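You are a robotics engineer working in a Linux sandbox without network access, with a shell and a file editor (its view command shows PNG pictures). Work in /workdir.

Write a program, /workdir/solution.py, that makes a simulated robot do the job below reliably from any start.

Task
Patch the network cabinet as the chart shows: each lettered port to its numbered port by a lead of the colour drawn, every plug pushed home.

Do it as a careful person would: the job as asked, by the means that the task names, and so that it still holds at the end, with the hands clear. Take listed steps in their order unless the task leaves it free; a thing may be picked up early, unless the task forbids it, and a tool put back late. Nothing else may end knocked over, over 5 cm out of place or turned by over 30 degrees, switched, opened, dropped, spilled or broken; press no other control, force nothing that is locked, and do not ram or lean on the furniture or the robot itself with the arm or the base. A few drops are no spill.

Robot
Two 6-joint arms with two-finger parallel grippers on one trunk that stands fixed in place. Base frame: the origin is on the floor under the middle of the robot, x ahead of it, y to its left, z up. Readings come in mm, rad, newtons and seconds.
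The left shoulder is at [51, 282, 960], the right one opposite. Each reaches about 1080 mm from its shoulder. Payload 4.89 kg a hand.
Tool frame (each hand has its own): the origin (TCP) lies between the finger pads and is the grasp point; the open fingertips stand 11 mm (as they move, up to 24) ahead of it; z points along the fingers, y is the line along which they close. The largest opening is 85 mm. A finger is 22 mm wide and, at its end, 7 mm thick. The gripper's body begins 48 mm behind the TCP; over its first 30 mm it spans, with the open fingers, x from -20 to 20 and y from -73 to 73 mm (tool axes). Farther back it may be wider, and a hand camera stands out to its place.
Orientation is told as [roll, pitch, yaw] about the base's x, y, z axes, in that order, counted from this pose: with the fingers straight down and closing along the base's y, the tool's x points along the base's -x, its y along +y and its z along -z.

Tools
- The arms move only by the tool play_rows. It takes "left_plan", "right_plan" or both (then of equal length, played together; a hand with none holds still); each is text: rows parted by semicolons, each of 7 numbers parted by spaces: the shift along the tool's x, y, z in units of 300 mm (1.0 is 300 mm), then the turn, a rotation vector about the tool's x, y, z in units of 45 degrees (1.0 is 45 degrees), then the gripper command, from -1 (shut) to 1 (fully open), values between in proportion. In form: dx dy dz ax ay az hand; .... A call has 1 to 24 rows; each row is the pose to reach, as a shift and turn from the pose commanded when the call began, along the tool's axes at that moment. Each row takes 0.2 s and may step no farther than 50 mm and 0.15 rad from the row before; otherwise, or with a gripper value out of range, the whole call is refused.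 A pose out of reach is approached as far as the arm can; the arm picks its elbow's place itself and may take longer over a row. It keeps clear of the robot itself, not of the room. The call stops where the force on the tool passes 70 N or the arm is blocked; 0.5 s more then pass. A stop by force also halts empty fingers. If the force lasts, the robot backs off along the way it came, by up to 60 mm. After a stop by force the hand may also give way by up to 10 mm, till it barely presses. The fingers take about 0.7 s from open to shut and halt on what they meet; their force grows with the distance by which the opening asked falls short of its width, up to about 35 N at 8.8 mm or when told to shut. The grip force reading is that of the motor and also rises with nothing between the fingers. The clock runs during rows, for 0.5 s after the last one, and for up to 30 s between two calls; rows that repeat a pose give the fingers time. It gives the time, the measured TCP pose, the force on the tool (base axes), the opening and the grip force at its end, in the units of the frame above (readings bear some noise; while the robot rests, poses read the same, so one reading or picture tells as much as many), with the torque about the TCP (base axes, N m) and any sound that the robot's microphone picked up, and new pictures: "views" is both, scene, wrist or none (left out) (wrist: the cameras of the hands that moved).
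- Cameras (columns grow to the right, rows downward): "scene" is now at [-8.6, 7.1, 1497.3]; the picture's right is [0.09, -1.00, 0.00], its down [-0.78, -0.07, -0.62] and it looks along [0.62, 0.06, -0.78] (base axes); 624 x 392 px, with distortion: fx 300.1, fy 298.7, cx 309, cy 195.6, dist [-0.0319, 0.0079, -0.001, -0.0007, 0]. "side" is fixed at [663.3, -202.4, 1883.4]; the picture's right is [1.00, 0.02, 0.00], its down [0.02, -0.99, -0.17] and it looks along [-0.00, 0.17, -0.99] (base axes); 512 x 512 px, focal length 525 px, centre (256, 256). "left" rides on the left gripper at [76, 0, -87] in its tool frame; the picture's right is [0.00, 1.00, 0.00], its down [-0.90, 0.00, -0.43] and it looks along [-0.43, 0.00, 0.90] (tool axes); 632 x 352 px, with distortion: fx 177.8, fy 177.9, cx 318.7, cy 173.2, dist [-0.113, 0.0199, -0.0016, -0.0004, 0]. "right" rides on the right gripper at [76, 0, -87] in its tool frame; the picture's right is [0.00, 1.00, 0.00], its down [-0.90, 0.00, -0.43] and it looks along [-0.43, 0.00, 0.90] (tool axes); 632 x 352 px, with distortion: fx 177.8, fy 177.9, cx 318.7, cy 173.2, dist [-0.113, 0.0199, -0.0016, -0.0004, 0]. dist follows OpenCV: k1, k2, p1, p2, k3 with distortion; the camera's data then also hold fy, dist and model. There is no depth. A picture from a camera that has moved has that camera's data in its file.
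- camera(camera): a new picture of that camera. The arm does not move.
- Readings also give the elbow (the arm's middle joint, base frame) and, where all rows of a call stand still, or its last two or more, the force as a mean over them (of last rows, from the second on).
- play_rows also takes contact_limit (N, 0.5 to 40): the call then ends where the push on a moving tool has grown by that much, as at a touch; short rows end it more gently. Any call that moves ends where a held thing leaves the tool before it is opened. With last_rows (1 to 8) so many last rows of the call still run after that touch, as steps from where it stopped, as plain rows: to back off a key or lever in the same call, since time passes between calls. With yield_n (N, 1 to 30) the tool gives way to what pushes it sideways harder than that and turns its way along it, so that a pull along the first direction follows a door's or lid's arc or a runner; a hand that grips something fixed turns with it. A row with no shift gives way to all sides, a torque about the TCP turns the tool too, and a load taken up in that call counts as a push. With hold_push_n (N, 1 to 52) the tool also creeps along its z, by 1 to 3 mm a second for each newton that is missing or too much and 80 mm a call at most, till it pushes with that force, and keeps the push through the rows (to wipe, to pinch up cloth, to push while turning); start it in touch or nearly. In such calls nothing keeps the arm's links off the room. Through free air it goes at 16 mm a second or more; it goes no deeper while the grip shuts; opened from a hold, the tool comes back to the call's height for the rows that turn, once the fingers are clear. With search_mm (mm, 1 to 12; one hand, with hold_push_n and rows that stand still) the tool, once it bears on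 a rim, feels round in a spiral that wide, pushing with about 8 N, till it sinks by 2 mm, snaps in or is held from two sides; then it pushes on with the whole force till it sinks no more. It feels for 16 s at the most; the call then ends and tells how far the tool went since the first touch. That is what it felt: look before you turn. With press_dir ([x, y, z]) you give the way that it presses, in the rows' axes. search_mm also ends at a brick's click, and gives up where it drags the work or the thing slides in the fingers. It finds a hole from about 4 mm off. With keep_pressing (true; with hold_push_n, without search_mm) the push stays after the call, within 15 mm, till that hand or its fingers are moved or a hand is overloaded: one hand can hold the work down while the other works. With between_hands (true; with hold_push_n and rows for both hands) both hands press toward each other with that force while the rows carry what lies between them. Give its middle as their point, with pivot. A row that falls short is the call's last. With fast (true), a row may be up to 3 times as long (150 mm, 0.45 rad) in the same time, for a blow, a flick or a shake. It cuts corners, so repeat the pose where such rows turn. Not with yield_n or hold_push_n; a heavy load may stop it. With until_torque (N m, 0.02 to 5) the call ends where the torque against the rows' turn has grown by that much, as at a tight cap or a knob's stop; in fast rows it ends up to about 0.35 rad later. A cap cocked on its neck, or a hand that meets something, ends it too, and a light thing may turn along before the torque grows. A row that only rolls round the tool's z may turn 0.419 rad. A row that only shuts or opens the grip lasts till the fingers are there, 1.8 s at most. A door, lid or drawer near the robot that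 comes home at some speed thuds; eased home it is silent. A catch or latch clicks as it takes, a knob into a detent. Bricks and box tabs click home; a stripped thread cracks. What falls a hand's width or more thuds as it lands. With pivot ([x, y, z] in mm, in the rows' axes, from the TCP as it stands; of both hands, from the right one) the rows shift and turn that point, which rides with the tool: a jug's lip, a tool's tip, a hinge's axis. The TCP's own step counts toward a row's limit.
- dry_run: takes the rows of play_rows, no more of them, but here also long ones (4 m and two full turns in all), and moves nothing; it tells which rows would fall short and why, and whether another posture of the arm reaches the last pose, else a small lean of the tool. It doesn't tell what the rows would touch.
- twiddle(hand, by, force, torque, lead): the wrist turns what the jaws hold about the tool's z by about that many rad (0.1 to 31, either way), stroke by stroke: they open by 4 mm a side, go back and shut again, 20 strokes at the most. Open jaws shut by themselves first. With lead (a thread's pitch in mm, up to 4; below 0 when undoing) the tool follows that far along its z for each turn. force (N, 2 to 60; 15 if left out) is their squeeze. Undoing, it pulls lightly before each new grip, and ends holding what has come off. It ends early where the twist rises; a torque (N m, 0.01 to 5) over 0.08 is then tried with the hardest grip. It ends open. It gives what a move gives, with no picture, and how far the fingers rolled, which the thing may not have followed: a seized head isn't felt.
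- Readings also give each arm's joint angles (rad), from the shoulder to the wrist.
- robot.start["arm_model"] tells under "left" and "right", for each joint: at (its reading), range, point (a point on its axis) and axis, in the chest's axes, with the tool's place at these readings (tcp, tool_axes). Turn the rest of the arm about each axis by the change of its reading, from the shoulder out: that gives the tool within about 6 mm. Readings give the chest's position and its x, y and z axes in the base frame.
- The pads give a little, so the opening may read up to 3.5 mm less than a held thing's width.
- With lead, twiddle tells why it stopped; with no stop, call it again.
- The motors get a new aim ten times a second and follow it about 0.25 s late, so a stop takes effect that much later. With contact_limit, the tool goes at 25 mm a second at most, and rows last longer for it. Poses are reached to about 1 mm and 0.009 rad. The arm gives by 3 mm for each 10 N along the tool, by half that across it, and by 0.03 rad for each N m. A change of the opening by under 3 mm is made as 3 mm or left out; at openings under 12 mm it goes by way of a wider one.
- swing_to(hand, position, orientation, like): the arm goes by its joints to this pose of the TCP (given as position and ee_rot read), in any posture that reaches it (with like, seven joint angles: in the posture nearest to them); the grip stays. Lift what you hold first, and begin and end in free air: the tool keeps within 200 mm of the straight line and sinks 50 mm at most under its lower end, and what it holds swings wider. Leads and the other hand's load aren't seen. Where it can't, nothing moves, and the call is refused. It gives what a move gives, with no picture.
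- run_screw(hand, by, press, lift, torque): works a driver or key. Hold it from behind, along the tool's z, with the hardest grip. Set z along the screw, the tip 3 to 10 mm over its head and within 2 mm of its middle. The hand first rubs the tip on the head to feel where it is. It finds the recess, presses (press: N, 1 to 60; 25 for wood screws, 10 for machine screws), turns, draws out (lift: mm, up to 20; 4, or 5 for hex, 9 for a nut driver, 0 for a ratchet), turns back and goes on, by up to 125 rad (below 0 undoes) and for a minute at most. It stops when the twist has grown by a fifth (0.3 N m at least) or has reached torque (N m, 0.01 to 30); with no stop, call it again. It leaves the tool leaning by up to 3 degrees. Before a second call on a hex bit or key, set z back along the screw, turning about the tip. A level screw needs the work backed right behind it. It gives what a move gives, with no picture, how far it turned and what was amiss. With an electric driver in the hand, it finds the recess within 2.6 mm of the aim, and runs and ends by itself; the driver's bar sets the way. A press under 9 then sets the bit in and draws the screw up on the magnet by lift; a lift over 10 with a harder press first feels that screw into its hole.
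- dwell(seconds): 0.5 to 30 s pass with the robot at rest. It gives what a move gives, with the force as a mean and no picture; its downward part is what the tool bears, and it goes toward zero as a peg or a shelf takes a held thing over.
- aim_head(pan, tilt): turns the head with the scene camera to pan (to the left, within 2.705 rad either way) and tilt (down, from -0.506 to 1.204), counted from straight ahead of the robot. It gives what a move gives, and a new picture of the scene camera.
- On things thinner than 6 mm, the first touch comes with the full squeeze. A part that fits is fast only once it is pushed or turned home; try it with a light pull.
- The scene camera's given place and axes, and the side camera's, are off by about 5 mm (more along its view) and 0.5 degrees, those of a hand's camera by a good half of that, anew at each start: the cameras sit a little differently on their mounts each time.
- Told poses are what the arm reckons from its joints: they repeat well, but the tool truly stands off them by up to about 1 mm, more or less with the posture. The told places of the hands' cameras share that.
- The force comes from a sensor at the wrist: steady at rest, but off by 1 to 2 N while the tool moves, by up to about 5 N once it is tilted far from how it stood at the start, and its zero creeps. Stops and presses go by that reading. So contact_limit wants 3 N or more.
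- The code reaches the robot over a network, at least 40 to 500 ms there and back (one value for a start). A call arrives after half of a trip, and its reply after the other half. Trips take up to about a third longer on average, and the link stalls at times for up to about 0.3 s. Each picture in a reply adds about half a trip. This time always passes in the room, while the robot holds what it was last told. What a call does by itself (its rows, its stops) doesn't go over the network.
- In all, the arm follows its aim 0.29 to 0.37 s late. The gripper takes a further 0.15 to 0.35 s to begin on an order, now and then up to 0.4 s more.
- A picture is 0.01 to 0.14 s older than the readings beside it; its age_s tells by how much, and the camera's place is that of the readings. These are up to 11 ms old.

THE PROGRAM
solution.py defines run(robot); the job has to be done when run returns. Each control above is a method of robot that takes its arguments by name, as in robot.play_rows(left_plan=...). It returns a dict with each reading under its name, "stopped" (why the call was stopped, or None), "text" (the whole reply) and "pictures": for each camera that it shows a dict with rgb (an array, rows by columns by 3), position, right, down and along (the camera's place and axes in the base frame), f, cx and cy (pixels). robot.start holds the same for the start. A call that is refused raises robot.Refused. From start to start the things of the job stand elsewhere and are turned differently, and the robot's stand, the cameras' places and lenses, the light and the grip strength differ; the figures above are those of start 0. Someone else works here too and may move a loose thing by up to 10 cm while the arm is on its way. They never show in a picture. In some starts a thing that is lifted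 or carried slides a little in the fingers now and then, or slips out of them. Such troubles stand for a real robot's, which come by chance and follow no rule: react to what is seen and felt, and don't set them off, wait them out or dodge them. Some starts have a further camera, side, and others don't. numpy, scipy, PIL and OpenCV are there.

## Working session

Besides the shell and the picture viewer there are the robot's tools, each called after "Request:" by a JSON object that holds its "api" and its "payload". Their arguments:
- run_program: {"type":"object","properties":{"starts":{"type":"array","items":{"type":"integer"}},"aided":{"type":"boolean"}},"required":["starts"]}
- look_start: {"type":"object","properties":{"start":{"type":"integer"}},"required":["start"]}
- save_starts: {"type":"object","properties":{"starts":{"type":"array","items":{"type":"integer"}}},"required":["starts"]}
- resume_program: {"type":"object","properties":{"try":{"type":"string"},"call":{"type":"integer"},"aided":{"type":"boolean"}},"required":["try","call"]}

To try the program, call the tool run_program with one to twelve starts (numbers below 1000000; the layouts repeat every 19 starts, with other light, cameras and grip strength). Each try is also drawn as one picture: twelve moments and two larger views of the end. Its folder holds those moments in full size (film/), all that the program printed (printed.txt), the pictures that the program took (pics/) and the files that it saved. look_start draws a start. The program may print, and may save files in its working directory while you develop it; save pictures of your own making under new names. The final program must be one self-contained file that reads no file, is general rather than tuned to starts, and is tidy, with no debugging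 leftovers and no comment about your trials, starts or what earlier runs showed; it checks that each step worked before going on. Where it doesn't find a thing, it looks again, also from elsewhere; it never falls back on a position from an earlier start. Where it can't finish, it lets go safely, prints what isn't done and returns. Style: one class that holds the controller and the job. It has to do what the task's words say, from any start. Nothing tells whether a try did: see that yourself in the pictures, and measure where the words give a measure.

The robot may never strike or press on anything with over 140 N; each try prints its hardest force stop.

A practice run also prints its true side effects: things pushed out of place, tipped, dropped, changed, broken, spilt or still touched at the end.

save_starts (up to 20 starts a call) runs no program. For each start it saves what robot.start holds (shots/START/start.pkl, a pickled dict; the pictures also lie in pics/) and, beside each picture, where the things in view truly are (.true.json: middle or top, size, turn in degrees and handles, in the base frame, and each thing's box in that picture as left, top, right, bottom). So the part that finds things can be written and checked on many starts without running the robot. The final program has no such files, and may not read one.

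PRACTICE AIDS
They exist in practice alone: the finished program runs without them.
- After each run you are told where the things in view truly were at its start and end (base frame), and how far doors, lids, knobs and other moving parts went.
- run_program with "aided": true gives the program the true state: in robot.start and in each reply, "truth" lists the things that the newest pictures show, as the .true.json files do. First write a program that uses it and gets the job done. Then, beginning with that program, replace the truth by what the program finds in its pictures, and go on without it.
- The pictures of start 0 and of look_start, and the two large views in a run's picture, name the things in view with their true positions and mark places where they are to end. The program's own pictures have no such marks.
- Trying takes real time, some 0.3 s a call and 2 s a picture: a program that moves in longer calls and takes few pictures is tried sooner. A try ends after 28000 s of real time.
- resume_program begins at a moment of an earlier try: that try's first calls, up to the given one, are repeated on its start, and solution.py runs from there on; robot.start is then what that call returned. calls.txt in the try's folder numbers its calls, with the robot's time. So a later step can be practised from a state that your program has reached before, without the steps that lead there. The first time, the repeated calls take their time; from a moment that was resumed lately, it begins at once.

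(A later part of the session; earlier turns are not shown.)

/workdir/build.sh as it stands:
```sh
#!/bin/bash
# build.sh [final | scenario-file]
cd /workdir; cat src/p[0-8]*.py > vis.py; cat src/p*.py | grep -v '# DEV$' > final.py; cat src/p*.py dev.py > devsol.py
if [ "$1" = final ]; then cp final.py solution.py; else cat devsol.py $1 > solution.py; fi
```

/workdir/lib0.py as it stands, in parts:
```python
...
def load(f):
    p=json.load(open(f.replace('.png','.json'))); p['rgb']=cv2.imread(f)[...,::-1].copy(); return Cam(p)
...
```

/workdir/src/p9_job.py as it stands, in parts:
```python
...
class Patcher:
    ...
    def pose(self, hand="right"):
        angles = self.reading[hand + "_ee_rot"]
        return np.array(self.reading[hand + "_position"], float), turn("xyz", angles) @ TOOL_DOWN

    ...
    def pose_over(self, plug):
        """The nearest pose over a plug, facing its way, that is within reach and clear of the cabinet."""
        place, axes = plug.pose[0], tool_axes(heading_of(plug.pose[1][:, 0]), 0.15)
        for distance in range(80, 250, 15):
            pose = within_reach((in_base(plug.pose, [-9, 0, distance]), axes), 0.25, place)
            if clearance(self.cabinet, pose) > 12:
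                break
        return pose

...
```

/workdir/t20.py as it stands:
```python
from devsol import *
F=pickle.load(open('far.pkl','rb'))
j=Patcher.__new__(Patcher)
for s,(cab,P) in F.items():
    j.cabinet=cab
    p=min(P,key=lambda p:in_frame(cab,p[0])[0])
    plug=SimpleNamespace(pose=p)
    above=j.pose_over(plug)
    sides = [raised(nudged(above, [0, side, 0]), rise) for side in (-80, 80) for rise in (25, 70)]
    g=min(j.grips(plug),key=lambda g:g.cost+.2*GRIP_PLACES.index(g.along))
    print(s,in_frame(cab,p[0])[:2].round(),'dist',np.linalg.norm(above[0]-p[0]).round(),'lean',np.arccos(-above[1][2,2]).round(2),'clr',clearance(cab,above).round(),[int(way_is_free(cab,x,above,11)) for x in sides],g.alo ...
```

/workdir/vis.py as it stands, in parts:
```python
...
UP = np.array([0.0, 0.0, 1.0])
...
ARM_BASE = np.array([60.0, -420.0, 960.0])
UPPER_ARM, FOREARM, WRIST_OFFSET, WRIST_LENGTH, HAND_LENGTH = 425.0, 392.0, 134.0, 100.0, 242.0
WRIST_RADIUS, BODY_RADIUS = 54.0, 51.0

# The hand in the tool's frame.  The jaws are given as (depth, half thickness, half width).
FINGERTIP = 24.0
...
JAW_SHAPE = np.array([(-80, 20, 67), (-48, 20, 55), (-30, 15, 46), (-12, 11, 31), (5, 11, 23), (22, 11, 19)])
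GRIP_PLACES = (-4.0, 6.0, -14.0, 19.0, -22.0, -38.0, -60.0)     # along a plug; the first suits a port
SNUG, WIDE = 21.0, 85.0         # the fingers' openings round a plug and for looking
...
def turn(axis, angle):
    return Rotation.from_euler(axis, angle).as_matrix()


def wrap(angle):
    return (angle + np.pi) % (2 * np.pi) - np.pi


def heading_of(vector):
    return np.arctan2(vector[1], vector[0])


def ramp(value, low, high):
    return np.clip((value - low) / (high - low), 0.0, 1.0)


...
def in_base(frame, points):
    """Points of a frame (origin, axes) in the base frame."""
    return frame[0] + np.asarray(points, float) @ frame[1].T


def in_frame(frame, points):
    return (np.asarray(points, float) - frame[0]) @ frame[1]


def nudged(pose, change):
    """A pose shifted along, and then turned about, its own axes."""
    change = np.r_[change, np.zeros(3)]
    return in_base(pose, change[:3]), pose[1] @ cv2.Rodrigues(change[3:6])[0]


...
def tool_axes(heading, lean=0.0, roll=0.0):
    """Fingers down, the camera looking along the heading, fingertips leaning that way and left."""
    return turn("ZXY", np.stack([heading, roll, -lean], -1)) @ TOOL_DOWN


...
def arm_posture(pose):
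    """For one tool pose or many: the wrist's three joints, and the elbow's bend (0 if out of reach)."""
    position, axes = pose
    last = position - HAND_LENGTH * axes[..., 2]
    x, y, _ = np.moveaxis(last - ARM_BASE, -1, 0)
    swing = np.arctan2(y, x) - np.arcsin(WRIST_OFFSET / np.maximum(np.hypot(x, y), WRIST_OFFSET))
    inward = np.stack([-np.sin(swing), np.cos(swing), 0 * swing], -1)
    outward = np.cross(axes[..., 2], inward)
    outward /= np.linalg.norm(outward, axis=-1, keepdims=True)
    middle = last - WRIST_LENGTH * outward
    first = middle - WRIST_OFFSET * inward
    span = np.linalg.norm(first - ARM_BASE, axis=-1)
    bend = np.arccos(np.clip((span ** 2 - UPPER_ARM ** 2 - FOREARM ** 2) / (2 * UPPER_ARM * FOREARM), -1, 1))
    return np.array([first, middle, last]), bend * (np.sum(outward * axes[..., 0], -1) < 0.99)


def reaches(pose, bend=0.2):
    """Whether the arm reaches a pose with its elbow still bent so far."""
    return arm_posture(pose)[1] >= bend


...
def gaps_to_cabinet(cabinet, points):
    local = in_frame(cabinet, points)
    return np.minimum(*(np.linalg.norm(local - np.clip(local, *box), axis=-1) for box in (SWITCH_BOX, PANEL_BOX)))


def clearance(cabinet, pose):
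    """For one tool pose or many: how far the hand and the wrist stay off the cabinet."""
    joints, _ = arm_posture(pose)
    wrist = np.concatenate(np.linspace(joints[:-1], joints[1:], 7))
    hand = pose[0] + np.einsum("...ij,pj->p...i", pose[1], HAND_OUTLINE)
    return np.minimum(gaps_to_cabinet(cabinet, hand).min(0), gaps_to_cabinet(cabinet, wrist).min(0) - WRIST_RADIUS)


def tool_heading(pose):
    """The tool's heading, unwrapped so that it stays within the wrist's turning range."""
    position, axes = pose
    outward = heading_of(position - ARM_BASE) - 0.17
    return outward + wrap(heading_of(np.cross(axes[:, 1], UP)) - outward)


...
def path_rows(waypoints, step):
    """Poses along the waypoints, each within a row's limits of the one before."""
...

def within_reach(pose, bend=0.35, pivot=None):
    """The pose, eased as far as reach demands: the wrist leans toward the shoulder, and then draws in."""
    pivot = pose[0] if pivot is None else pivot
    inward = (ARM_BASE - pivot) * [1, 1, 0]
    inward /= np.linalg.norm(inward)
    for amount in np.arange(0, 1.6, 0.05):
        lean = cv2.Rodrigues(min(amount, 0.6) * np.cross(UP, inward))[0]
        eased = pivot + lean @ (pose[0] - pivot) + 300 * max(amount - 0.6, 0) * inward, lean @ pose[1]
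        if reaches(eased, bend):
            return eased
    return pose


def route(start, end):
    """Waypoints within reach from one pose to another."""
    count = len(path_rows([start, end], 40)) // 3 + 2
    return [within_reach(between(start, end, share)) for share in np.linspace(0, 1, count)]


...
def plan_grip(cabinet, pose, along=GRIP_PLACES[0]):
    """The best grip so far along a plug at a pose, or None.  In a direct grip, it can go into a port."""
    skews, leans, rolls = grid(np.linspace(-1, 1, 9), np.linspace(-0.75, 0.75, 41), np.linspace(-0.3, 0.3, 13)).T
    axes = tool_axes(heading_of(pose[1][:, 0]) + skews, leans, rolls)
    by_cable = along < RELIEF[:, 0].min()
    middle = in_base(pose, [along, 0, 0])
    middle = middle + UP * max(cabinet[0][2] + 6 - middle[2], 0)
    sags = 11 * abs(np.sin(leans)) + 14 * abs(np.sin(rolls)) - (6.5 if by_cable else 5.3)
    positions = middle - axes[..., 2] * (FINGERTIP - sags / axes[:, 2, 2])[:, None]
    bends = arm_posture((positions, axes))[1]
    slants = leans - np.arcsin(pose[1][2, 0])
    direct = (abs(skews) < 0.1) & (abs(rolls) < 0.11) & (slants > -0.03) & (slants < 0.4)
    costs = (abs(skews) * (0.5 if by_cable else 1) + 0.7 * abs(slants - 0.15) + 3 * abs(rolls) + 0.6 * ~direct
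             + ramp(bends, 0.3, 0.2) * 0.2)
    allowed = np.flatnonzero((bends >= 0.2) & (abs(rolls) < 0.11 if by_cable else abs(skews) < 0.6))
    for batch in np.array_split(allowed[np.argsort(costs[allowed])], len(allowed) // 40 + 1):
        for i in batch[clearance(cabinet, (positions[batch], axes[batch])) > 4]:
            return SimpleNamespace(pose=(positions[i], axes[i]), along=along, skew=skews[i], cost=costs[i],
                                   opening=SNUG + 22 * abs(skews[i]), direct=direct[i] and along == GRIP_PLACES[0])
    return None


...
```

View /tmp/m.png

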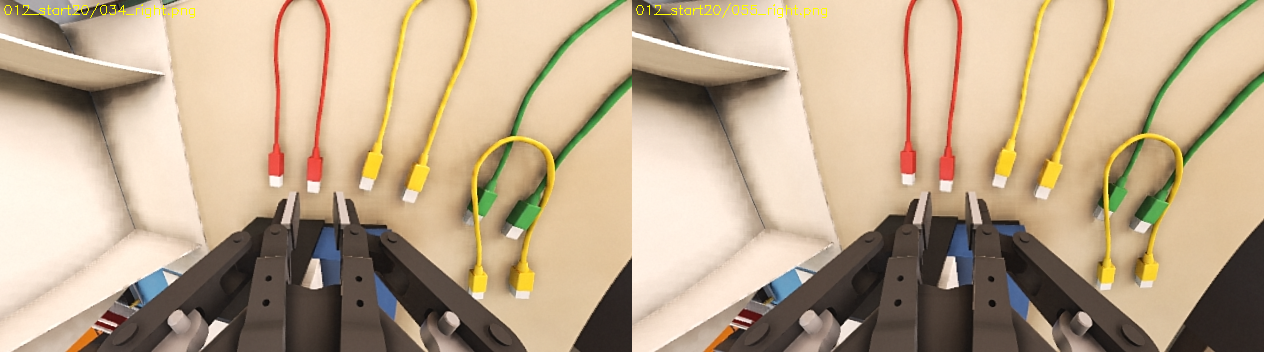

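```bash
cd /workdir && python3 - <<'E'
p='src/p6_arm.py'; s=open(p).read()
s=s.replace('''"""For one tool pose or many: the wrist's three joints, and the elbow's bend (0 if out of reach)."""''','''"""For one tool pose or many: the wrist's joints, the elbow's bend (0 if too far) and the hand's twist."""''')
s=s.replace('''    return np.array([first, middle, last]), bend * (np.sum(outward * axes[..., 0], -1) < 0.99)
''','''    twist = np.arctan2(-np.sum(outward * axes[..., 1], -1), -np.sum(outward * axes[..., 0], -1))
    return SimpleNamespace(joints=np.array([first, middle, last]), swing=swing, bend=bend, twist=twist)
''')
s=s.replace('''    """Whether the arm reaches a pose with its elbow still bent so far."""
    return arm_posture(pose)[1] >= bend
''','''    """For one tool pose or many: whether the arm reaches it with its elbow still bent so far."""
    posture = arm_posture(pose)
    return (posture.bend >= bend) & (abs(posture.twist) <= MAX_TWIST)
''')
s=s.replace("    joints, _ = arm_posture(pose)\n","    joints = arm_posture(pose).joints\n")
s=s.replace('''    position, axes = pose
    outward = heading_of(position - ARM_BASE) - 0.17
    return outward + wrap(heading_of(np.cross(axes[:, 1], UP)) - outward)
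''','''    posture = arm_posture(pose)
    rough = posture.swing + posture.twist
    return rough + wrap(heading_of(np.cross(pose[1][:, 1], UP)) - rough)
''')
s=s.replace('''    """The pose, eased as far as reach demands: the wrist leans toward the shoulder, and then draws in."""
    pivot = pose[0] if pivot is None else pivot
''','''    """The pose, eased as far as reach demands: the wrist leans toward the shoulder, and then draws in."""
    pivot = pose[0] if pivot is None else pivot
''')
s=s.replace('''        if reaches(eased, bend):
            return eased
    return pose
''','''        if arm_posture(eased).bend >= bend:
            return untwisted(eased, MAX_TWIST)
    return pose
''')
s=s.replace('''def within_reach(''','''def untwisted(pose, limit):
    """The pose, with the hand turned back so far that its twist keeps within a limit."""
    twist = arm_posture(pose).twist
    return nudged(pose, [0, 0, 0, 0, 0, twist - np.clip(twist, -limit, limit)])


def within_reach(''')
s=s.replace("    bends = arm_posture((positions, axes))[1]\n","")
s=s.replace("+ ramp(bends, 0.3, 0.2) * 0.2)","+ 0.2 * ramp(arm_posture((positions, axes)).bend, 0.3, 0.2))")
s=s.replace("(bends >= 0.2) & (abs(rolls)","reaches((positions, axes)) & (abs(rolls)")
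s=s.replace("opening=SNUG + 22 * abs(skews[i])","opening=SNUG + 26 * abs(skews[i])")
s=s.replace("(positions[batch], axes[batch])) > 4]","(positions[batch], axes[batch])) > 4 + 6 * abs(skews[batch])]")
open(p,'w').write(s)
p='src/p0_head.py'; s=open(p).read()
s=s.replace("WRIST_RADIUS, BODY_RADIUS = 54.0, 51.0\n","WRIST_RADIUS, BODY_RADIUS = 54.0, 51.0\nMAX_TWIST = 3.0\n")
s=s.replace("-38.0, -60.0","-46.0, -64.0")
open(p,'w').write(s)
p='src/p9_job.py'; s=open(p).read()
s=s.replace("pose = within_reach((in_base(plug.pose, [-9, 0, distance]), axes), 0.25, place)","pose = untwisted(within_reach((in_base(plug.pose, [-9, 0, distance]), axes), 0.25, place), 2.8)")
open(p,'w').write(s)
E
sed -i 's/arm_posture(\(.*\)),tool_axes(0.)))\[1\]/arm_posture(\1),tool_axes(0.)))/' t19.py; sed -i 's/60))\[1\]/60)).bend/; s/110))\[1\]/110)).bend/' t20.py; ./build.sh scen_far.py; python3 t19.py; python3 t20.py; python3 -c "
from vis import *
for h in (0,1,-1,3,3.3,-2.9):
    p=(np.array([650,-280,900.]),tool_axes(h,.2)); print(h,arm_posture(p).twist,tool_heading(p),arm_posture(untwisted(p,2.8)).twist)
import time;t=time.time()
for i in range(100): tool_heading(p)
print((time.time()-t)*10,'ms')
t=time.time(); r=route((np.array([650,-280,900.]),tool_axes(0)),(np.array([850,280,950.]),tool_axes(3))); path_rows(r,48); print(time.time()-t)
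"
```

```text
namespace(joints=array([[ 553.57413162, -416.42148081, 1309.2       ],
       [ 552.60262818, -282.42500257, 1309.2       ],
       [ 652.6       , -281.7       , 1309.2       ]]), swing=np.float64(0.007250089214814681), bend=np.float64(1.4767807299252342), twist=np.float64(-0.007250089214814682)) [0.007, 0.253, 0.0, 1.475, 1.728, 1.571, 0.007]
 1 [  76. -215.] |-4: - |-14: - |-22: s.00 l-.24 r-.29 c1.9 |-46: s.75 l-.49 r-.00 c1.4 |-64: s.75 l-.60 r.00 c1.5 0.1s
 1 [ 119. -223.] |-4: - |-14: - |-22: - |-46: s1.00 l-.71 r-.04 c1.9 |-64: - 0.1s
 2 [ 195. -22.] |-4: s.50 l-.42 r-.23 c2.4 |-14: s.50 l-.46 r-.18 c2.2 |-22: s.50 l-.49 r-.13 c2.0 |-46: s.75 l-.71 r-.04 c1.7 |-64: - 0.1s
 2 [ 235. -204.] |-4: s.00 l-.53 r.04 c1.2 |-14: - |-22: - |-46: - |-64: - 0.1s
 3 [  29. -216.] |-4: s.00 l-.30 r-.10 c1.2 |-14: s.00 l-.38 r-.09 c1.3 |-22: s.00 l-.41 r-.09 c1.3 |-46: s.50 l-.53 r-.00 c1.3 |-64: s.50 l-.60 r-.00 c1.4 0.1s
 3 [  73. -218.] |-4: - |-14: - |-22: - |-46: s.75 l-.60 r.00 c1.5 |-64: s.75 l-.71 r-.00 c1.6 0.1s
 4 [ 199. -26.] |-4: s.25 l-.56 r-.04 c1.6 |-14: s.00 l-.50 r-.22 c2.0 |-22: s.25 l-.47 r-.27 c2.2 |-46: - |-64: - 0.1s
 4 [ 239. -278.] |-4: - |-14: - |-22: - |-46: - |-64: - 0.1s
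 5 [ 243. -19.] |-4: s-.50 l.49 r.00 c1.3 |-14: s-.50 l.49 r.00 c1.3 |-22: s-.50 l.49 r.00 c1.3 |-46: s-.50 l.52 r-.00 c1.1 |-64: s-.50 l.52 r-.00 c1.1 0.1s
 5 [ 283. -211.] |-4: s-.50 l.72 r-.11 c2.0 |-14: s-.50 l.72 r-.11 c2.0 |-22: s-.50 l.76 r-.11 c2.0 |-46: s-.75 l.68 r.00 c1.3 |-64: s-1.00 l.52 r.00 c1.4 0.1s
 9 [  77. -238.] |-4: s.25 l-.50 r-.22 c2.1 |-14: s.25 l-.53 r-.13 c1.8 |-22: s.25 l-.56 r-.08 c1.7 |-46: s.25 l-.75 r-.07 c1.7 |-64: - 0.1s
 9 [ 119. -228.] |-4: - |-14: - |-22: - |-46: - |-64: - 0.1s
15 [ 156. -227.] |-4: s.00 l-.12 r-.25 c1.5 |-14: s.00 l-.19 r-.25 c1.6 |-22: s.00 l-.23 r-.24 c1.6 |-46: s.50 l-.41 r-.05 c1.4 |-64: s.50 l-.53 r-.00 c1.3 0.1s
15 [ 197. -237.] |-4: - |-14: s.50 l-.35 r-.28 c2.5 |-22: s.50 l-.39 r-.28 c2.4 |-46: s1.00 l-.56 r-.08 c1.9 |-64: - 0.1s
16 [ 152. -209.] |-4: s.00 l-.04 r-.25 c1.5 |-14: s.00 l-.11 r-.20 c1.5 |-22: s.00 l-.19 r-.15 c1.4 |-46: s.25 l-.38 r-.05 c1.2 |-64: s.25 l-.45 r-.00 c1.1 0.1s
16 [ 196. -206.] |-4: - |-14: - |-22: - |-46: s1.00 l-.49 r.00 c1.6 |-64: s.75 l-.53 r-.00 c1.6 0.1s
18 [ 183. -201.] |-4: - |-14: - |-22: - |-46: - |-64: s.75 l-.68 r-.04 c1.9 0.1s
18 [ 226. -189.] |-4: - |-14: - |-22: - |-46: - |-64: - 0.1s
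0 [  25. -220.] dist 81.0 lean 0.2 clr 22.0 [0, 0, 1, 1] -4.0 False 3.19 -2.54 0.34 0.13
1 [  76. -215.] dist 81.0 lean 0.29 clr 15.0 [0, 0, 1, 1] -46.0 False 3.18 -2.39 0.41 0.24
2 [ 195. -220.] dist 95.0 lean 0.31 clr 18.0 [0, 0, 1, 1] -4.0 False 3.33 -2.31 0.29 0.0
3 [  29. -216.] dist 81.0 lean 0.27 clr 18.0 [0, 0, 1, 1] -4.0 True 3.28 3.32 0.32 0.0
4 [ 199. -260.] dist 95.0 lean 0.37 clr 21.0 [0, 0, 0, 1] -4.0 True 3.01 3.21 0.35 0.16
5 [ 243. -190.] dist 95.0 lean 0.26 clr 17.0 [0, 0, 0, 0] -4.0 True 1.92 1.42 0.32 0.11
6 [ 181. -244.] dist 81.0 lean 0.22 clr 25.0 [0, 0, 1, 1] -4.0 True 3.25 3.32 0.35 0.15
7 [  81. -228.] dist 81.0 lean 0.18 clr 47.0 [0, 0, 1, 1] -4.0 True 1.92 1.92 0.26 0.0
8 [  72. -257.] dist 81.0 lean 0.26 clr 30.0 [0, 0, 1, 1] -4.0 True 3.29 3.49 0.33 0.09
9 [  77. -238.] dist 125.0 lean 0.3 clr 13.0 [0, 0, 0, 0] -4.0 True -2.31 -2.37 0.35 0.15
10 [  56. -261.] dist 81.0 lean 0.18 clr 70.0 [0, 0, 1, 1] -4.0 True 1.92 1.92 0.37 0.21
11 [260. -76.] dist 81.0 lean 0.1 clr 36.0 [0, 0, 0, 0] -4.0 True 3.14 3.14 0.21 0.0
12 [  72. -255.] dist 81.0 lean 0.21 clr 65.0 [0, 0, 1, 1] -4.0 True 1.92 1.92 0.28 0.0
13 [259. -90.] dist 81.0 lean 0.09 clr 29.0 [0, 0, 0, 0] 6.0 True 3.41 3.49 0.12 0.0
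14 [ 162. -250.] dist 81.0 lean 0.24 clr 56.0 [0, 0, 1, 1] -4.0 True 1.92 1.92 0.29 0.0
15 [ 156. -227.] dist 81.0 lean 0.24 clr 23.0 [0, 0, 1, 1] -4.0 True 2.81 2.79 0.3 0.0
16 [ 152. -209.] dist 81.0 lean 0.21 clr 21.0 [0, 0, 1, 1] -4.0 True 3.01 2.99 0.26 0.0
17 [237. -96.] dist 81.0 lean 0.1 clr 15.0 [0, 0, 0, 0] -4.0 True 3.14 3.14 0.14 0.0
18 [ 183. -201.] dist 170.0 lean 0.23 clr 21.0 [0, 0, 1, 1] -64.0 False 3.31 -2.2 0.39 0.23
0 -0.010835770238138429 -8.673617379884035e-18 -0.010835770238138429
1 1.052845525710562 1.0000000000000002 1.052845525710562
-1 -1.0729954233783208 -1.0 -1.0729954233783208
3 3.003993330616236 3.0 2.8
3.3 -3.007144473987727 -2.983185307179587 -2.8
-2.9 -2.931548289909074 -2.9 -2.8
0.08109331130981445 ms
0.02003335952758789
```

```bash
cd /workdir && cat > t21.py <<'E'
from vis import *; import vis, pickle, sys
F=pickle.load(open('far.pkl','rb'))
rng=np.random.default_rng(0); n=0; bad=[]; from collections import Counter; C=Counter()
for s,(cab,P) in F.items():
  for k in range(12):
    mid=(P[0][0]+P[1][0])/2; R=turn('z',rng.normal()*.2); d=np.r_[rng.normal(size=2)*20,0]
    Q=[(mid+d+R@(p[0]-mid),R@p[1]) for p in P]
    if min(gaps_to_cabinet(cab,in_base(q,[25,0,0])) for q in Q)<15: continue
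    n+=1
    a=next((a for a in (-4,6,-14,19,-22,-46,-64,-85,-105) for q in Q if plan_grip(cab,q,a)),None); C[a]+=1
    if a is None: bad.append((s,in_frame(cab,Q[0][0])[:2].round().tolist(),in_frame(cab,Q[1][0])[:2].round().tolist(),round(min(np.linalg.norm((q[0]-ARM_BASE)[:2]) for q in Q))))
print(n,C,bad)
print(sorted(round(min(np.linalg.norm((q[0]-ARM_BASE)[:2]) for q in P)) for c,P in F.values()))
E
python3 t21.py
```

```text
Traceback (most recent call last):
  File "/workdir/t21.py", line 6, in <module>
    mid=(P[0][0]+P[1][0])/2; R=turn('z',rng.normal()*.2); d=np.r_[rng.normal(size=2)*20,0]
                 ~^^^
IndexError: list index out of range
```

```bash
cd /workdir && sed -i 's/P\[1\]\[0\]/P[-1][0]/; s/Q\[1\]\[0\]/Q[-1][0]/' t21.py && python3 t21.py
```

```text
220 Counter({-4: 187, -46: 8, -14: 7, None: 5, 19: 4, -22: 3, 6: 3, -64: 2, -85: 1}) [(1, [109.0, -201.0], [153.0, -195.0], 993), (9, [97.0, -213.0], [138.0, -201.0], 1008), (9, [106.0, -225.0], [147.0, -212.0], 1021), (18, [231.0, -210.0], [276.0, -203.0], 1040), (18, [188.0, -212.0], [226.0, -189.0], 1012)]
[897, 904, 929, 932, 941, 950, 963, 963, 976, 978, 981, 983, 990, 991, 993, 1000, 1004, 1022, 1026]
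```

```bash
cd /workdir && sed -i 's/np.linspace(-0.75, 0.75, 41)/np.linspace(-0.9, 0.9, 49)/' src/p6_arm.py && ./build.sh && python3 t21.py | head -1;  sed -i 's/np.linspace(-1, 1, 9), np.linspace(-0.9/np.linspace(-1.25, 1.25, 11), np.linspace(-0.9/' vis.py; python3 t21.py | head -1
```

```text
220 Counter({-4: 187, -46: 9, -14: 7, 19: 4, -64: 3, -22: 3, 6: 3, None: 3, -85: 1}) [(9, [97.0, -213.0], [138.0, -201.0], 1008), (9, [106.0, -225.0], [147.0, -212.0], 1021), (18, [231.0, -210.0], [276.0, -203.0], 1040)]
220 Counter({-4: 187, -46: 10, -14: 7, 19: 4, -64: 3, -22: 3, 6: 3, None: 3}) [(9, [97.0, -213.0], [138.0, -201.0], 1008), (9, [106.0, -225.0], [147.0, -212.0], 1021), (18, [231.0, -210.0], [276.0, -203.0], 1040)]
```

```bash
cd /workdir && sed -i 's/np.linspace(-0.9, 0.9, 49)/np.linspace(-0.9, 0.75, 45)/' src/p6_arm.py && sed -i 's/GRIP_PLACES = .*/GRIP_PLACES = (-4, 6, -14, 19, -22, -46, -64, -85)      # along a plug; the first suits a port/' src/p0_head.py && ./build.sh && python3 t21.py | head -1; df -h . | tail -1
```

```text
220 Counter({-4: 187, -46: 9, -14: 7, 19: 4, -64: 3, -22: 3, 6: 3, None: 3, -85: 1}) [(9, [97.0, -213.0], [138.0, -201.0], 1008), (9, [106.0, -225.0], [147.0, -212.0], 1021), (18, [231.0, -210.0], [276.0, -203.0], 1040)]
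/dev/vda        252G  1.9G   80G   3% /
```

Request:
{"api": "run_program", "payload": {"starts": [57,59,61,62,63,65,66,68,71,72,73,75]}}

```text
start 57: the program ran to its end; ended at 1760 s after 699 calls; force stops 0; side effects: none; picture: runs/013_start57/film.png
truly, at the start (base frame, mm): blue patch lead middle [450.0, 0.0, 746.0]; blue plug middle [546.0, -24.0, 748.0], turned -97.0 degrees; blue plug middle [552.0, 20.0, 748.0], turned -97.0 degrees; yellow patch lead middle [1001.0, -170.0, 745.0]; yellow plug middle [901.0, -179.0, 748.0], turned 83.0 degrees; yellow plug middle [906.0, -135.0, 748.0], turned 83.0 degrees; blue patch lead middle [433.0, -63.0, 745.0]; blue plug middle [528.0, -100.0, 748.0], turned -98.0 degrees; blue plug middle [534.0, -56.0, 748.0], turned -98.0 degrees; green patch lead middle [942.0, -58.0, 745.0]; green plug middle [842.0, -78.0, 748.0], turned 89.0 degrees; green plug middle [843.0, -34.0, 748.0], turned 89.0 degrees; red patch lead middle [366.0, 14.0, 745.0]; red plug middle [463.0, -11.0, 748.0], turned -92.0 degrees; red plug middle [465.0, 33.0, 748.0], turned -92.0 degrees; yellow patch lead middle [844.0, -40.0, 746.0]
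truly, at the end (base frame, mm): blue patch lead middle [655.0, -2.0, 775.0]; blue plug middle [643.0, 108.0, 832.0], turned 2.0 degrees; blue plug middle [612.0, 43.0, 777.0], turned -1.0 degrees; yellow patch lead middle [562.0, -1.0, 800.0]; yellow plug middle [612.0, 108.0, 832.0], turned -1.0 degrees; yellow plug middle [582.0, 43.0, 777.0], turned 1.0 degrees; blue patch lead middle [592.0, -6.0, 799.0]; blue plug middle [582.0, 108.0, 832.0], turned -2.0 degrees; blue plug middle [641.0, 43.0, 777.0], turned -2.0 degrees; green patch lead middle [711.0, -6.0, 789.0]; green plug middle [701.0, 43.0, 777.0], turned -2.0 degrees; green plug middle [673.0, 108.0, 832.0], turned 2.0 degrees; red patch lead middle [716.0, -5.0, 785.0]; red plug middle [703.0, 108.0, 832.0], turned 1.0 degrees; red plug middle [673.0, 43.0, 777.0], turned 2.0 degrees; yellow patch lead middle [818.0, 37.0, 814.0]
16 1760.1

start 59: the program ran to its end; ended at 1344 s after 528 calls; force stops 0; side effects: none; picture: runs/013_start59/film.png
truly, at the start (base frame, mm): blue patch lead middle [451.0, -136.0, 745.0]; blue plug middle [546.0, -150.0, 748.0], turned -96.0 degrees; blue plug middle [551.0, -106.0, 748.0], turned -97.0 degrees; yellow patch lead middle [998.0, -187.0, 744.0]; yellow plug middle [906.0, -147.0, 748.0], turned 54.0 degrees; yellow plug middle [932.0, -112.0, 748.0], turned 54.0 degrees; blue patch lead middle [334.0, -121.0, 745.0]; blue plug middle [434.0, -104.0, 748.0], turned -68.0 degrees; blue plug middle [417.0, -63.0, 748.0], turned -68.0 degrees; green patch lead middle [887.0, -79.0, 745.0]; green plug middle [784.0, -99.0, 748.0], turned 71.0 degrees; green plug middle [799.0, -58.0, 748.0], turned 70.0 degrees; red patch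 lead middle [325.0, -2.0, 745.0]; red plug middle [425.0, -19.0, 748.0], turned -87.0 degrees; red plug middle [423.0, 25.0, 748.0], turned -87.0 degrees; yellow patch lead middle [955.0, 18.0, 745.0]
truly, at the end (base frame, mm): blue patch lead middle [589.0, -41.0, 775.0]; blue plug middle [583.0, 68.0, 832.0], turned -4.0 degrees; blue plug middle [548.0, 5.0, 777.0], turned -6.0 degrees; yellow patch lead middle [677.0, -56.0, 803.0]; yellow plug middle [729.0, -6.0, 777.0], turned -4.0 degrees; yellow plug middle [673.0, 63.0, 832.0], turned -4.0 degrees; blue patch lead middle [567.0, -42.0, 814.0]; blue plug middle [524.0, 73.0, 832.0], turned -3.0 degrees; blue plug middle [578.0, 3.0, 777.0], turned -6.0 degrees; green patch lead middle [669.0, -18.0, 785.0]; green plug middle [638.0, 0.0, 777.0], turned -5.0 degrees; green plug middle [614.0, 67.0, 832.0], turned -2.0 degrees; red patch lead middle [640.0, -49.0, 776.0]; red plug middle [643.0, 65.0, 832.0], turned -5.0 degrees; red plug middle [609.0, 1.0, 777.0], turned -2.0 degrees; yellow patch lead middle [497.0, -37.0, 805.0]
16 1343.8

start 61: the program ran to its end; ended at 1358 s after 565 calls; force stops 0; side effects: none; picture: runs/013_start61/film.png
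truly, at the start (base frame, mm): blue patch lead middle [341.0, -160.0, 745.0]; blue plug middle [442.0, -162.0, 748.0], turned -79.0 degrees; blue plug middle [434.0, -119.0, 748.0], turned -79.0 degrees; yellow patch lead middle [922.0, -77.0, 750.0]; yellow plug middle [843.0, -137.0, 748.0], turned 115.0 degrees; yellow plug middle [824.0, -97.0, 748.0], turned 115.0 degrees; blue patch lead middle [444.0, -130.0, 750.0]; blue plug middle [544.0, -130.0, 748.0], turned -78.0 degrees; blue plug middle [535.0, -87.0, 748.0], turned -78.0 degrees; green patch lead middle [1003.0, -68.0, 745.0]; green plug middle [904.0, -45.0, 748.0], turned 64.0 degrees; green plug middle [924.0, -5.0, 748.0], turned 64.0 degrees; red patch lead middle [313.0, -15.0, 745.0]; red plug middle [414.0, -15.0, 748.0], turned -77.0 degrees; red plug middle [405.0, 28.0, 748.0], turned -77.0 degrees; yellow patch lead middle [947.0, 36.0, 745.0]
truly, at the end (base frame, mm): blue patch lead middle [612.0, -100.0, 797.0]; blue plug middle [541.0, 4.0, 832.0], turned 15.0 degrees; blue plug middle [614.0, -46.0, 777.0], turned 11.0 degrees; yellow patch lead middle [549.0, -108.0, 792.0]; yellow plug middle [569.0, 10.0, 832.0], turned 11.0 degrees; yellow plug middle [556.0, -60.0, 777.0], turned 14.0 degrees; blue patch lead middle [633.0, -99.0, 792.0]; blue plug middle [600.0, 17.0, 832.0], turned 15.0 degrees; blue plug middle [585.0, -53.0, 777.0], turned 15.0 degrees; green patch lead middle [690.0, -81.0, 792.0]; green plug middle [672.0, -32.0, 777.0], turned 11.0 degrees; green plug middle [629.0, 24.0, 832.0], turned 15.0 degrees; red patch lead middle [694.0, -77.0, 785.0]; red plug middle [657.0, 31.0, 832.0], turned 12.0 degrees; red plug middle [644.0, -40.0, 777.0], turned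 14.0 degrees; yellow patch lead middle [774.0, -51.0, 794.0]
16 1358.1

start 62: the program ran to its end; ended at 2436 s after 931 calls; force stops 0; side effects: none; picture: runs/013_start62/film.png
truly, at the start (base frame, mm): blue patch lead middle [424.0, -8.0, 745.0]; blue plug middle [485.0, -89.0, 748.0], turned -130.0 degrees; blue plug middle [514.0, -55.0, 748.0], turned -130.0 degrees; yellow patch lead middle [843.0, -316.0, 745.0]; yellow plug middle [746.0, -286.0, 748.0], turned 61.0 degrees; yellow plug middle [768.0, -248.0, 748.0], turned 61.0 degrees; blue patch lead middle [407.0, 165.0, 746.0]; blue plug middle [407.0, 67.0, 748.0], turned -162.0 degrees; blue plug middle [472.0, 78.0, 748.0], turned -152.0 degrees; green patch lead middle [920.0, -257.0, 745.0]; green plug middle [822.0, -230.0, 748.0], turned 62.0 degrees; green plug middle [843.0, -191.0, 748.0], turned 62.0 degrees; red patch lead middle [442.0, 177.0, 746.0]; red plug middle [518.0, 103.0, 748.0], turned -125.0 degrees; red plug middle [530.0, 143.0, 748.0], turned -127.0 degrees; yellow patch lead middle [939.0, -193.0, 745.0]
truly, at the end (base frame, mm): blue patch lead middle [571.0, -70.0, 790.0]; blue plug middle [643.0, 24.0, 832.0], turned -40.0 degrees; blue plug middle [578.0, -4.0, 777.0], turned -41.0 degrees; yellow patch lead middle [512.0, -16.0, 810.0]; yellow plug middle [620.0, 45.0, 832.0], turned -44.0 degrees; yellow plug middle [555.0, 15.0, 777.0], turned -40.0 degrees; blue patch lead middle [550.0, -51.0, 800.0]; blue plug middle [599.0, 64.0, 832.0], turned -40.0 degrees; blue plug middle [599.0, -24.0, 777.0], turned -44.0 degrees; green patch lead middle [627.0, -112.0, 811.0]; green plug middle [644.0, -64.0, 777.0], turned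 -42.0 degrees; green plug middle [665.0, 3.0, 832.0], turned -40.0 degrees; red patch lead middle [610.0, -92.0, 777.0]; red plug middle [621.0, -44.0, 777.0], turned 136.0 degrees; red plug middle [687.0, -15.0, 832.0], turned 136.0 degrees; yellow patch lead middle [642.0, -136.0, 810.0]
16 2435.6

start 63: the program ran to its end; ended at 1973 s after 716 calls; force stops 0; side effects: none; picture: runs/013_start63/film.png
truly, at the start (base frame, mm): blue patch lead middle [395.0, -98.0, 745.0]; blue plug middle [477.0, -158.0, 748.0], turned -113.0 degrees; blue plug middle [495.0, -118.0, 748.0], turned -113.0 degrees; yellow patch lead middle [896.0, -202.0, 746.0]; yellow plug middle [796.0, -221.0, 748.0], turned 88.0 degrees; yellow plug middle [799.0, -177.0, 748.0], turned 88.0 degrees; blue patch lead middle [289.0, -58.0, 745.0]; blue plug middle [384.0, -94.0, 748.0], turned -97.0 degrees; blue plug middle [391.0, -51.0, 748.0], turned -98.0 degrees; green patch lead middle [974.0, -177.0, 745.0]; green plug middle [879.0, -144.0, 748.0], turned 56.0 degrees; green plug middle [901.0, -106.0, 748.0], turned 58.0 degrees; red patch lead middle [323.0, 8.0, 745.0]; red plug middle [419.0, -22.0, 748.0], turned -95.0 degrees; red plug middle [423.0, 22.0, 748.0], turned -95.0 degrees; yellow patch lead middle [938.0, -60.0, 745.0]
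truly, at the end (base frame, mm): blue patch lead middle [586.0, -129.0, 776.0]; blue plug middle [590.0, -14.0, 832.0], turned 2.0 degrees; blue plug middle [564.0, -81.0, 777.0], turned 2.0 degrees; yellow patch lead middle [528.0, -137.0, 809.0]; yellow plug middle [560.0, -17.0, 832.0], turned 2.0 degrees; yellow plug middle [536.0, -84.0, 777.0], turned 6.0 degrees; blue patch lead middle [565.0, -134.0, 816.0]; blue plug middle [531.0, -18.0, 832.0], turned 5.0 degrees; blue plug middle [595.0, -79.0, 777.0], turned 4.0 degrees; green patch lead middle [672.0, -121.0, 796.0]; green plug middle [620.0, -11.0, 832.0], turned -175.0 degrees; green plug middle [654.0, -74.0, 777.0], turned -178.0 degrees; red patch lead middle [664.0, -128.0, 791.0]; red plug middle [651.0, -9.0, 832.0], turned 6.0 degrees; red plug middle [624.0, -76.0, 777.0], turned 3.0 degrees; yellow patch lead middle [301.0, -39.0, 746.0]
Not done: H to 7 (red).
Not done: F to 8 (yellow).
12 1973.0

start 65: the program ran to its end; ended at 1341 s after 589 calls; force stops 0; side effects: none; picture: runs/013_start65/film.png
truly, at the start (base frame, mm): blue patch lead middle [388.0, -153.0, 745.0]; blue plug middle [484.0, -122.0, 748.0], turned -59.0 degrees; blue plug middle [462.0, -84.0, 748.0], turned -59.0 degrees; yellow patch lead middle [993.0, -138.0, 744.0]; yellow plug middle [898.0, -104.0, 748.0], turned 58.0 degrees; yellow plug middle [922.0, -67.0, 748.0], turned 58.0 degrees; blue patch lead middle [288.0, -63.0, 745.0]; blue plug middle [390.0, -57.0, 748.0], turned -75.0 degrees; blue plug middle [376.0, -16.0, 748.0], turned -75.0 degrees; green patch lead middle [812.0, -61.0, 745.0]; green plug middle [724.0, -111.0, 748.0], turned 107.0 degrees; green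 plug middle [711.0, -69.0, 748.0], turned 107.0 degrees; red patch lead middle [423.0, -37.0, 745.0]; red plug middle [522.0, -18.0, 748.0], turned -66.0 degrees; red plug middle [504.0, 23.0, 748.0], turned -66.0 degrees; yellow patch lead middle [914.0, 8.0, 745.0]
truly, at the end (base frame, mm): blue patch lead middle [543.0, 15.0, 775.0]; blue plug middle [569.0, 58.0, 777.0], turned 6.0 degrees; blue plug middle [505.0, 119.0, 832.0], turned 6.0 degrees; yellow patch lead middle [666.0, 18.0, 806.0]; yellow plug middle [718.0, 69.0, 777.0], turned 4.0 degrees; yellow plug middle [654.0, 130.0, 832.0], turned 4.0 degrees; blue patch lead middle [523.0, 11.0, 790.0]; blue plug middle [539.0, 56.0, 777.0], turned 5.0 degrees; blue plug middle [563.0, 123.0, 832.0], turned 2.0 degrees; green patch lead middle [695.0, 19.0, 777.0]; green plug middle [658.0, 65.0, 777.0], turned 2.0 degrees; green plug middle [684.0, 132.0, 832.0], turned 6.0 degrees; red patch lead middle [617.0, 12.0, 776.0]; red plug middle [623.0, 127.0, 832.0], turned 2.0 degrees; red plug middle [598.0, 60.0, 777.0], turned 2.0 degrees; yellow patch lead middle [491.0, 9.0, 797.0]
16 1341.3

start 66: the program ran to its end; ended at 1162 s after 476 calls; force stops 0; side effects: none; picture: runs/013_start66/film.png
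truly, at the start (base frame, mm): blue patch lead middle [468.0, -98.0, 745.0]; blue plug middle [560.0, -80.0, 748.0], turned -78.0 degrees; blue plug middle [551.0, -37.0, 748.0], turned -78.0 degrees; yellow patch lead middle [953.0, 3.0, 746.0]; yellow plug middle [866.0, -61.0, 748.0], turned 116.0 degrees; yellow plug middle [861.0, -13.0, 748.0], turned 119.0 degrees; blue patch lead middle [385.0, -41.0, 745.0]; blue plug middle [485.0, -53.0, 748.0], turned -84.0 degrees; blue plug middle [481.0, -9.0, 748.0], turned -84.0 degrees; green patch lead middle [980.0, 70.0, 745.0]; green plug middle [895.0, 27.0, 748.0], turned 98.0 degrees; green plug middle [874.0, 64.0, 748.0], turned 105.0 degrees; red patch lead middle [308.0, 16.0, 745.0]; red plug middle [408.0, 30.0, 748.0], turned -69.0 degrees; red plug middle [392.0, 72.0, 748.0], turned -69.0 degrees; yellow patch lead middle [965.0, 131.0, 745.0]
truly, at the end (base frame, mm): blue patch lead middle [655.0, 28.0, 770.0]; blue plug middle [608.0, 102.0, 832.0], turned 14.0 degrees; blue plug middle [594.0, 32.0, 777.0], turned 13.0 degrees; yellow patch lead middle [554.0, -17.0, 787.0]; yellow plug middle [579.0, 95.0, 832.0], turned 11.0 degrees; yellow plug middle [566.0, 25.0, 777.0], turned 14.0 degrees; blue patch lead middle [624.0, -10.0, 814.0]; blue plug middle [550.0, 88.0, 832.0], turned 15.0 degrees; blue plug middle [623.0, 39.0, 777.0], turned 12.0 degrees; green patch lead middle [753.0, -35.0, 757.0]; green plug middle [682.0, 54.0, 777.0], turned -166.0 degrees; green plug middle [840.0, 34.0, 751.0], turned 170.0 degrees; red patch lead middle [700.0, 2.0, 791.0]; red plug middle [667.0, 117.0, 832.0], turned 14.0 degrees; red plug middle [653.0, 47.0, 777.0], turned 13.0 degrees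; yellow patch lead middle [965.0, 131.0, 745.0]
Not done: D to 5 (green).
Not done: G to 6 (green).
Not done: H to 7 (red).
Not done: F to 8 (yellow).
9 1161.6

start 68: the program ran to its end; ended at 1309 s after 515 calls; force stops 0; side effects: none; picture: runs/013_start68/film.png
truly, at the start (base frame, mm): blue patch lead middle [389.0, -125.0, 745.0]; blue plug middle [484.0, -156.0, 748.0], turned -99.0 degrees; blue plug middle [491.0, -112.0, 748.0], turned -99.0 degrees; yellow patch lead middle [916.0, -192.0, 745.0]; yellow plug middle [816.0, -193.0, 748.0], turned 78.0 degrees; yellow plug middle [825.0, -150.0, 748.0], turned 78.0 degrees; blue patch lead middle [272.0, -51.0, 745.0]; blue plug middle [366.0, -90.0, 748.0], turned -99.0 degrees; blue plug middle [373.0, -46.0, 748.0], turned -99.0 degrees; green patch lead middle [944.0, -100.0, 745.0]; green plug middle [844.0, -117.0, 748.0], turned 87.0 degrees; green plug middle [846.0, -73.0, 748.0], turned 87.0 degrees; red patch lead middle [288.0, 13.0, 745.0]; red plug middle [386.0, -13.0, 748.0], turned -92.0 degrees; red plug middle [387.0, 31.0, 748.0], turned -92.0 degrees; yellow patch lead middle [982.0, -24.0, 745.0]
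truly, at the end (base frame, mm): blue patch lead middle [575.0, -126.0, 775.0]; blue plug middle [595.0, -18.0, 832.0], turned -10.0 degrees; blue plug middle [555.0, -78.0, 777.0], turned -11.0 degrees; yellow patch lead middle [511.0, -125.0, 813.0]; yellow plug middle [565.0, -13.0, 832.0], turned -10.0 degrees; yellow plug middle [527.0, -73.0, 777.0], turned -8.0 degrees; blue patch lead middle [550.0, -131.0, 817.0]; blue plug middle [536.0, -9.0, 832.0], turned -8.0 degrees; blue plug middle [585.0, -83.0, 777.0], turned -9.0 degrees; green patch lead middle [643.0, -143.0, 791.0]; green plug middle [644.0, -91.0, 777.0], turned -11.0 degrees; green plug middle [626.0, -22.0, 832.0], turned -8.0 degrees; red patch lead middle [648.0, -142.0, 787.0]; red plug middle [654.0, -27.0, 832.0], turned -11.0 degrees; red plug middle [615.0, -87.0, 777.0], turned -8.0 degrees; yellow patch lead middle [717.0, -153.0, 796.0]
16 1308.9

start 71: the program ran to its end; ended at 1213 s after 503 calls; force stops 0; side effects: none; picture: runs/013_start71/film.png
truly, at the start (base frame, mm): blue patch lead middle [467.0, -89.0, 745.0]; blue plug middle [558.0, -132.0, 748.0], turned -102.0 degrees; blue plug middle [568.0, -89.0, 748.0], turned -102.0 degrees; yellow patch lead middle [783.0, -310.0, 745.0]; yellow plug middle [711.0, -245.0, 748.0], turned 45.0 degrees; yellow plug middle [743.0, -214.0, 748.0], turned 45.0 degrees; blue patch lead middle [445.0, 78.0, 745.0]; blue plug middle [519.0, 8.0, 748.0], turned -120.0 degrees; blue plug middle [541.0, 46.0, 748.0], turned -120.0 degrees; green patch lead middle [913.0, -302.0, 745.0]; green plug middle [813.0, -285.0, 748.0], turned 68.0 degrees; green plug middle [830.0, -244.0, 748.0], turned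 68.0 degrees; red patch lead middle [491.0, 172.0, 745.0]; red plug middle [548.0, 88.0, 748.0], turned -133.0 degrees; red plug middle [578.0, 120.0, 748.0], turned -133.0 degrees; yellow patch lead middle [994.0, -281.0, 745.0]
truly, at the end (base frame, mm): blue patch lead middle [621.0, -107.0, 792.0]; blue plug middle [696.0, -16.0, 832.0], turned -42.0 degrees; blue plug middle [630.0, -41.0, 777.0], turned -43.0 degrees; yellow patch lead middle [561.0, -31.0, 815.0]; yellow plug middle [673.0, 6.0, 832.0], turned -46.0 degrees; yellow plug middle [608.0, -20.0, 777.0], turned -42.0 degrees; blue patch lead middle [608.0, -92.0, 803.0]; blue plug middle [653.0, 25.0, 832.0], turned -41.0 degrees; blue plug middle [650.0, -61.0, 777.0], turned -46.0 degrees; green patch lead middle [665.0, -147.0, 791.0]; green plug middle [693.0, -103.0, 777.0], turned -46.0 degrees; green plug middle [718.0, -37.0, 832.0], turned -42.0 degrees; red patch lead middle [666.0, -147.0, 790.0]; red plug middle [739.0, -57.0, 832.0], turned -46.0 degrees; red plug middle [672.0, -83.0, 777.0], turned -44.0 degrees; yellow patch lead middle [717.0, -195.0, 792.0]
16 1213.2

start 72: the program ran to its end; ended at 550 s after 244 calls; force stops 0; side effects: none; picture: runs/013_start72/film.png
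truly, at the start (base frame, mm): blue patch lead middle [451.0, -152.0, 745.0]; blue plug middle [552.0, -160.0, 748.0], turned -82.0 degrees; blue plug middle [545.0, -117.0, 748.0], turned -82.0 degrees; yellow patch lead middle [970.0, -168.0, 745.0]; yellow plug middle [869.0, -170.0, 748.0], turned 79.0 degrees; yellow plug middle [878.0, -127.0, 748.0], turned 79.0 degrees; blue patch lead middle [313.0, -113.0, 745.0]; blue plug middle [414.0, -119.0, 748.0], turned -82.0 degrees; blue plug middle [407.0, -75.0, 748.0], turned -80.0 degrees; green patch lead middle [799.0, -10.0, 745.0]; green plug middle [738.0, -91.0, 748.0], turned 131.0 degrees; green plug middle [709.0, -58.0, 748.0], turned 131.0 degrees; red patch lead middle [327.0, -39.0, 745.0]; red plug middle [429.0, -31.0, 748.0], turned -72.0 degrees; red plug middle [414.0, 11.0, 748.0], turned -73.0 degrees; yellow patch lead middle [982.0, 33.0, 745.0]
truly, at the end (base frame, mm): blue patch lead middle [451.0, -152.0, 745.0]; blue plug middle [552.0, -160.0, 748.0], turned -82.0 degrees; blue plug middle [545.0, -117.0, 748.0], turned -82.0 degrees; yellow patch lead middle [970.0, -168.0, 745.0]; yellow plug middle [869.0, -170.0, 748.0], turned 79.0 degrees; yellow plug middle [878.0, -127.0, 748.0], turned 79.0 degrees; blue patch lead middle [313.0, -113.0, 745.0]; blue plug middle [414.0, -119.0, 748.0], turned -82.0 degrees; blue plug middle [407.0, -75.0, 748.0], turned -80.0 degrees; green patch lead middle [734.0, -83.0, 752.0]; green plug middle [614.0, -101.0, 753.0], turned 49.0 degrees; green plug middle [726.0, -40.0, 753.0], turned 19.0 degrees; red patch lead middle [327.0, -39.0, 745.0]; red plug middle [429.0, -31.0, 748.0], turned -72.0 degrees; red plug middle [414.0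, 11.0, 748.0], turned -73.0 degrees; yellow patch lead middle [982.0, 33.0, 745.0]
Not done: D to 5 (green).
Not done: G to 6 (green).
Not done: H to 7 (red).
Not done: F to 8 (yellow).
Not done: E to 4 (red).
Not done: A to 3 (blue).
Not done: C to 2 (blue).
Not done: B to 1 (yellow).
0 550.3

start 73: the program ran to its end; ended at 1406 s after 542 calls; force stops 0; side effects: none; picture: runs/013_start73/film.png
truly, at the start (base frame, mm): blue patch lead middle [320.0, -117.0, 745.0]; blue plug middle [419.0, -142.0, 748.0], turned -91.0 degrees; blue plug middle [419.0, -98.0, 748.0], turned -91.0 degrees; yellow patch lead middle [996.0, -188.0, 745.0]; yellow plug middle [895.0, -188.0, 748.0], turned 78.0 degrees; yellow plug middle [905.0, -145.0, 748.0], turned 77.0 degrees; blue patch lead middle [440.0, -72.0, 745.0]; blue plug middle [543.0, -90.0, 748.0], turned -72.0 degrees; blue plug middle [530.0, -48.0, 748.0], turned -72.0 degrees; green patch lead middle [873.0, -119.0, 745.0]; green plug middle [768.0, -121.0, 748.0], turned 58.0 degrees; green plug middle [792.0, -83.0, 748.0], turned 58.0 degrees; red patch lead middle [327.0, 80.0, 746.0]; red plug middle [404.0, 23.0, 748.0], turned -112.0 degrees; red plug middle [428.0, 54.0, 748.0], turned -111.0 degrees; yellow patch lead middle [976.0, -20.0, 745.0]
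truly, at the end (base frame, mm): blue patch lead middle [550.0, -49.0, 797.0]; blue plug middle [545.0, 75.0, 832.0], turned -12.0 degrees; blue plug middle [588.0, -2.0, 777.0], turned -15.0 degrees; yellow patch lead middle [674.0, -78.0, 815.0]; yellow plug middle [734.0, -37.0, 777.0], turned -13.0 degrees; yellow plug middle [691.0, 40.0, 832.0], turned -14.0 degrees; blue patch lead middle [566.0, -58.0, 794.0]; blue plug middle [604.0, 61.0, 832.0], turned -12.0 degrees; blue plug middle [559.0, 4.0, 777.0], turned -12.0 degrees; green patch lead middle [677.0, -29.0, 807.0]; green plug middle [646.0, -16.0, 777.0], turned -15.0 degrees; green plug middle [633.0, 54.0, 832.0], turned -12.0 degrees; red patch lead middle [636.0, -64.0, 778.0]; red plug middle [661.0, 48.0, 832.0], turned -15.0 degrees; red plug middle [617.0, -9.0, 777.0], turned -15.0 degrees; yellow patch lead middle [500.0, -27.0, 800.0]
16 1406.2

start 75: the program ran to its end; ended at 385 s after 187 calls; force stops 0; side effects: none; picture: runs/013_start75/film.png
truly, at the start (base frame, mm): blue patch lead middle [426.0, -123.0, 745.0]; blue plug middle [507.0, -146.0, 748.0], turned -118.0 degrees; blue plug middle [528.0, -107.0, 748.0], turned -118.0 degrees; yellow patch lead middle [865.0, -70.0, 745.0]; yellow plug middle [768.0, -97.0, 748.0], turned 93.0 degrees; yellow plug middle [766.0, -53.0, 748.0], turned 93.0 degrees; blue patch lead middle [304.0, -76.0, 745.0]; blue plug middle [402.0, -103.0, 748.0], turned -93.0 degrees; blue plug middle [404.0, -59.0, 748.0], turned -93.0 degrees; green patch lead middle [950.0, -97.0, 746.0]; green plug middle [851.0, -119.0, 748.0], turned 90.0 degrees; green plug middle [852.0, -75.0, 748.0], turned 90.0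 degrees; red patch lead middle [330.0, 1.0, 745.0]; red plug middle [429.0, -12.0, 748.0], turned -85.0 degrees; red plug middle [426.0, 31.0, 748.0], turned -85.0 degrees; yellow patch lead middle [950.0, -13.0, 745.0]
truly, at the end (base frame, mm): blue patch lead middle [426.0, -123.0, 745.0]; blue plug middle [507.0, -146.0, 748.0], turned -118.0 degrees; blue plug middle [528.0, -107.0, 748.0], turned -118.0 degrees; yellow patch lead middle [582.0, -74.0, 751.0]; yellow plug middle [528.0, 28.0, 777.0], turned -3.0 degrees; yellow plug middle [652.0, 9.0, 748.0], turned -11.0 degrees; blue patch lead middle [304.0, -76.0, 745.0]; blue plug middle [402.0, -103.0, 748.0], turned -93.0 degrees; blue plug middle [404.0, -59.0, 748.0], turned -93.0 degrees; green patch lead middle [891.0, -55.0, 762.0]; green plug middle [836.0, -136.0, 749.0], turned 143.0 degrees; green plug middle [805.0, -102.0, 750.0], turned -152.0 degrees; red patch lead middle [330.0, 1.0, 745.0]; red plug middle [429.0, -12.0, 748.0], turned -85.0 degrees; red plug middle [426.0, 31.0, 748.0], turned -85.0 degrees; yellow patch lead middle [950.0, -13.0, 745.0]
Not done: B to 1 (yellow).
Not done: C to 2 (blue).
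Not done: A to 3 (blue).
Not done: E to 4 (red).
Not done: D to 5 (green).
Not done: G to 6 (green).
Not done: H to 7 (red).
Not done: F to 8 (yellow).
1 384.5
```

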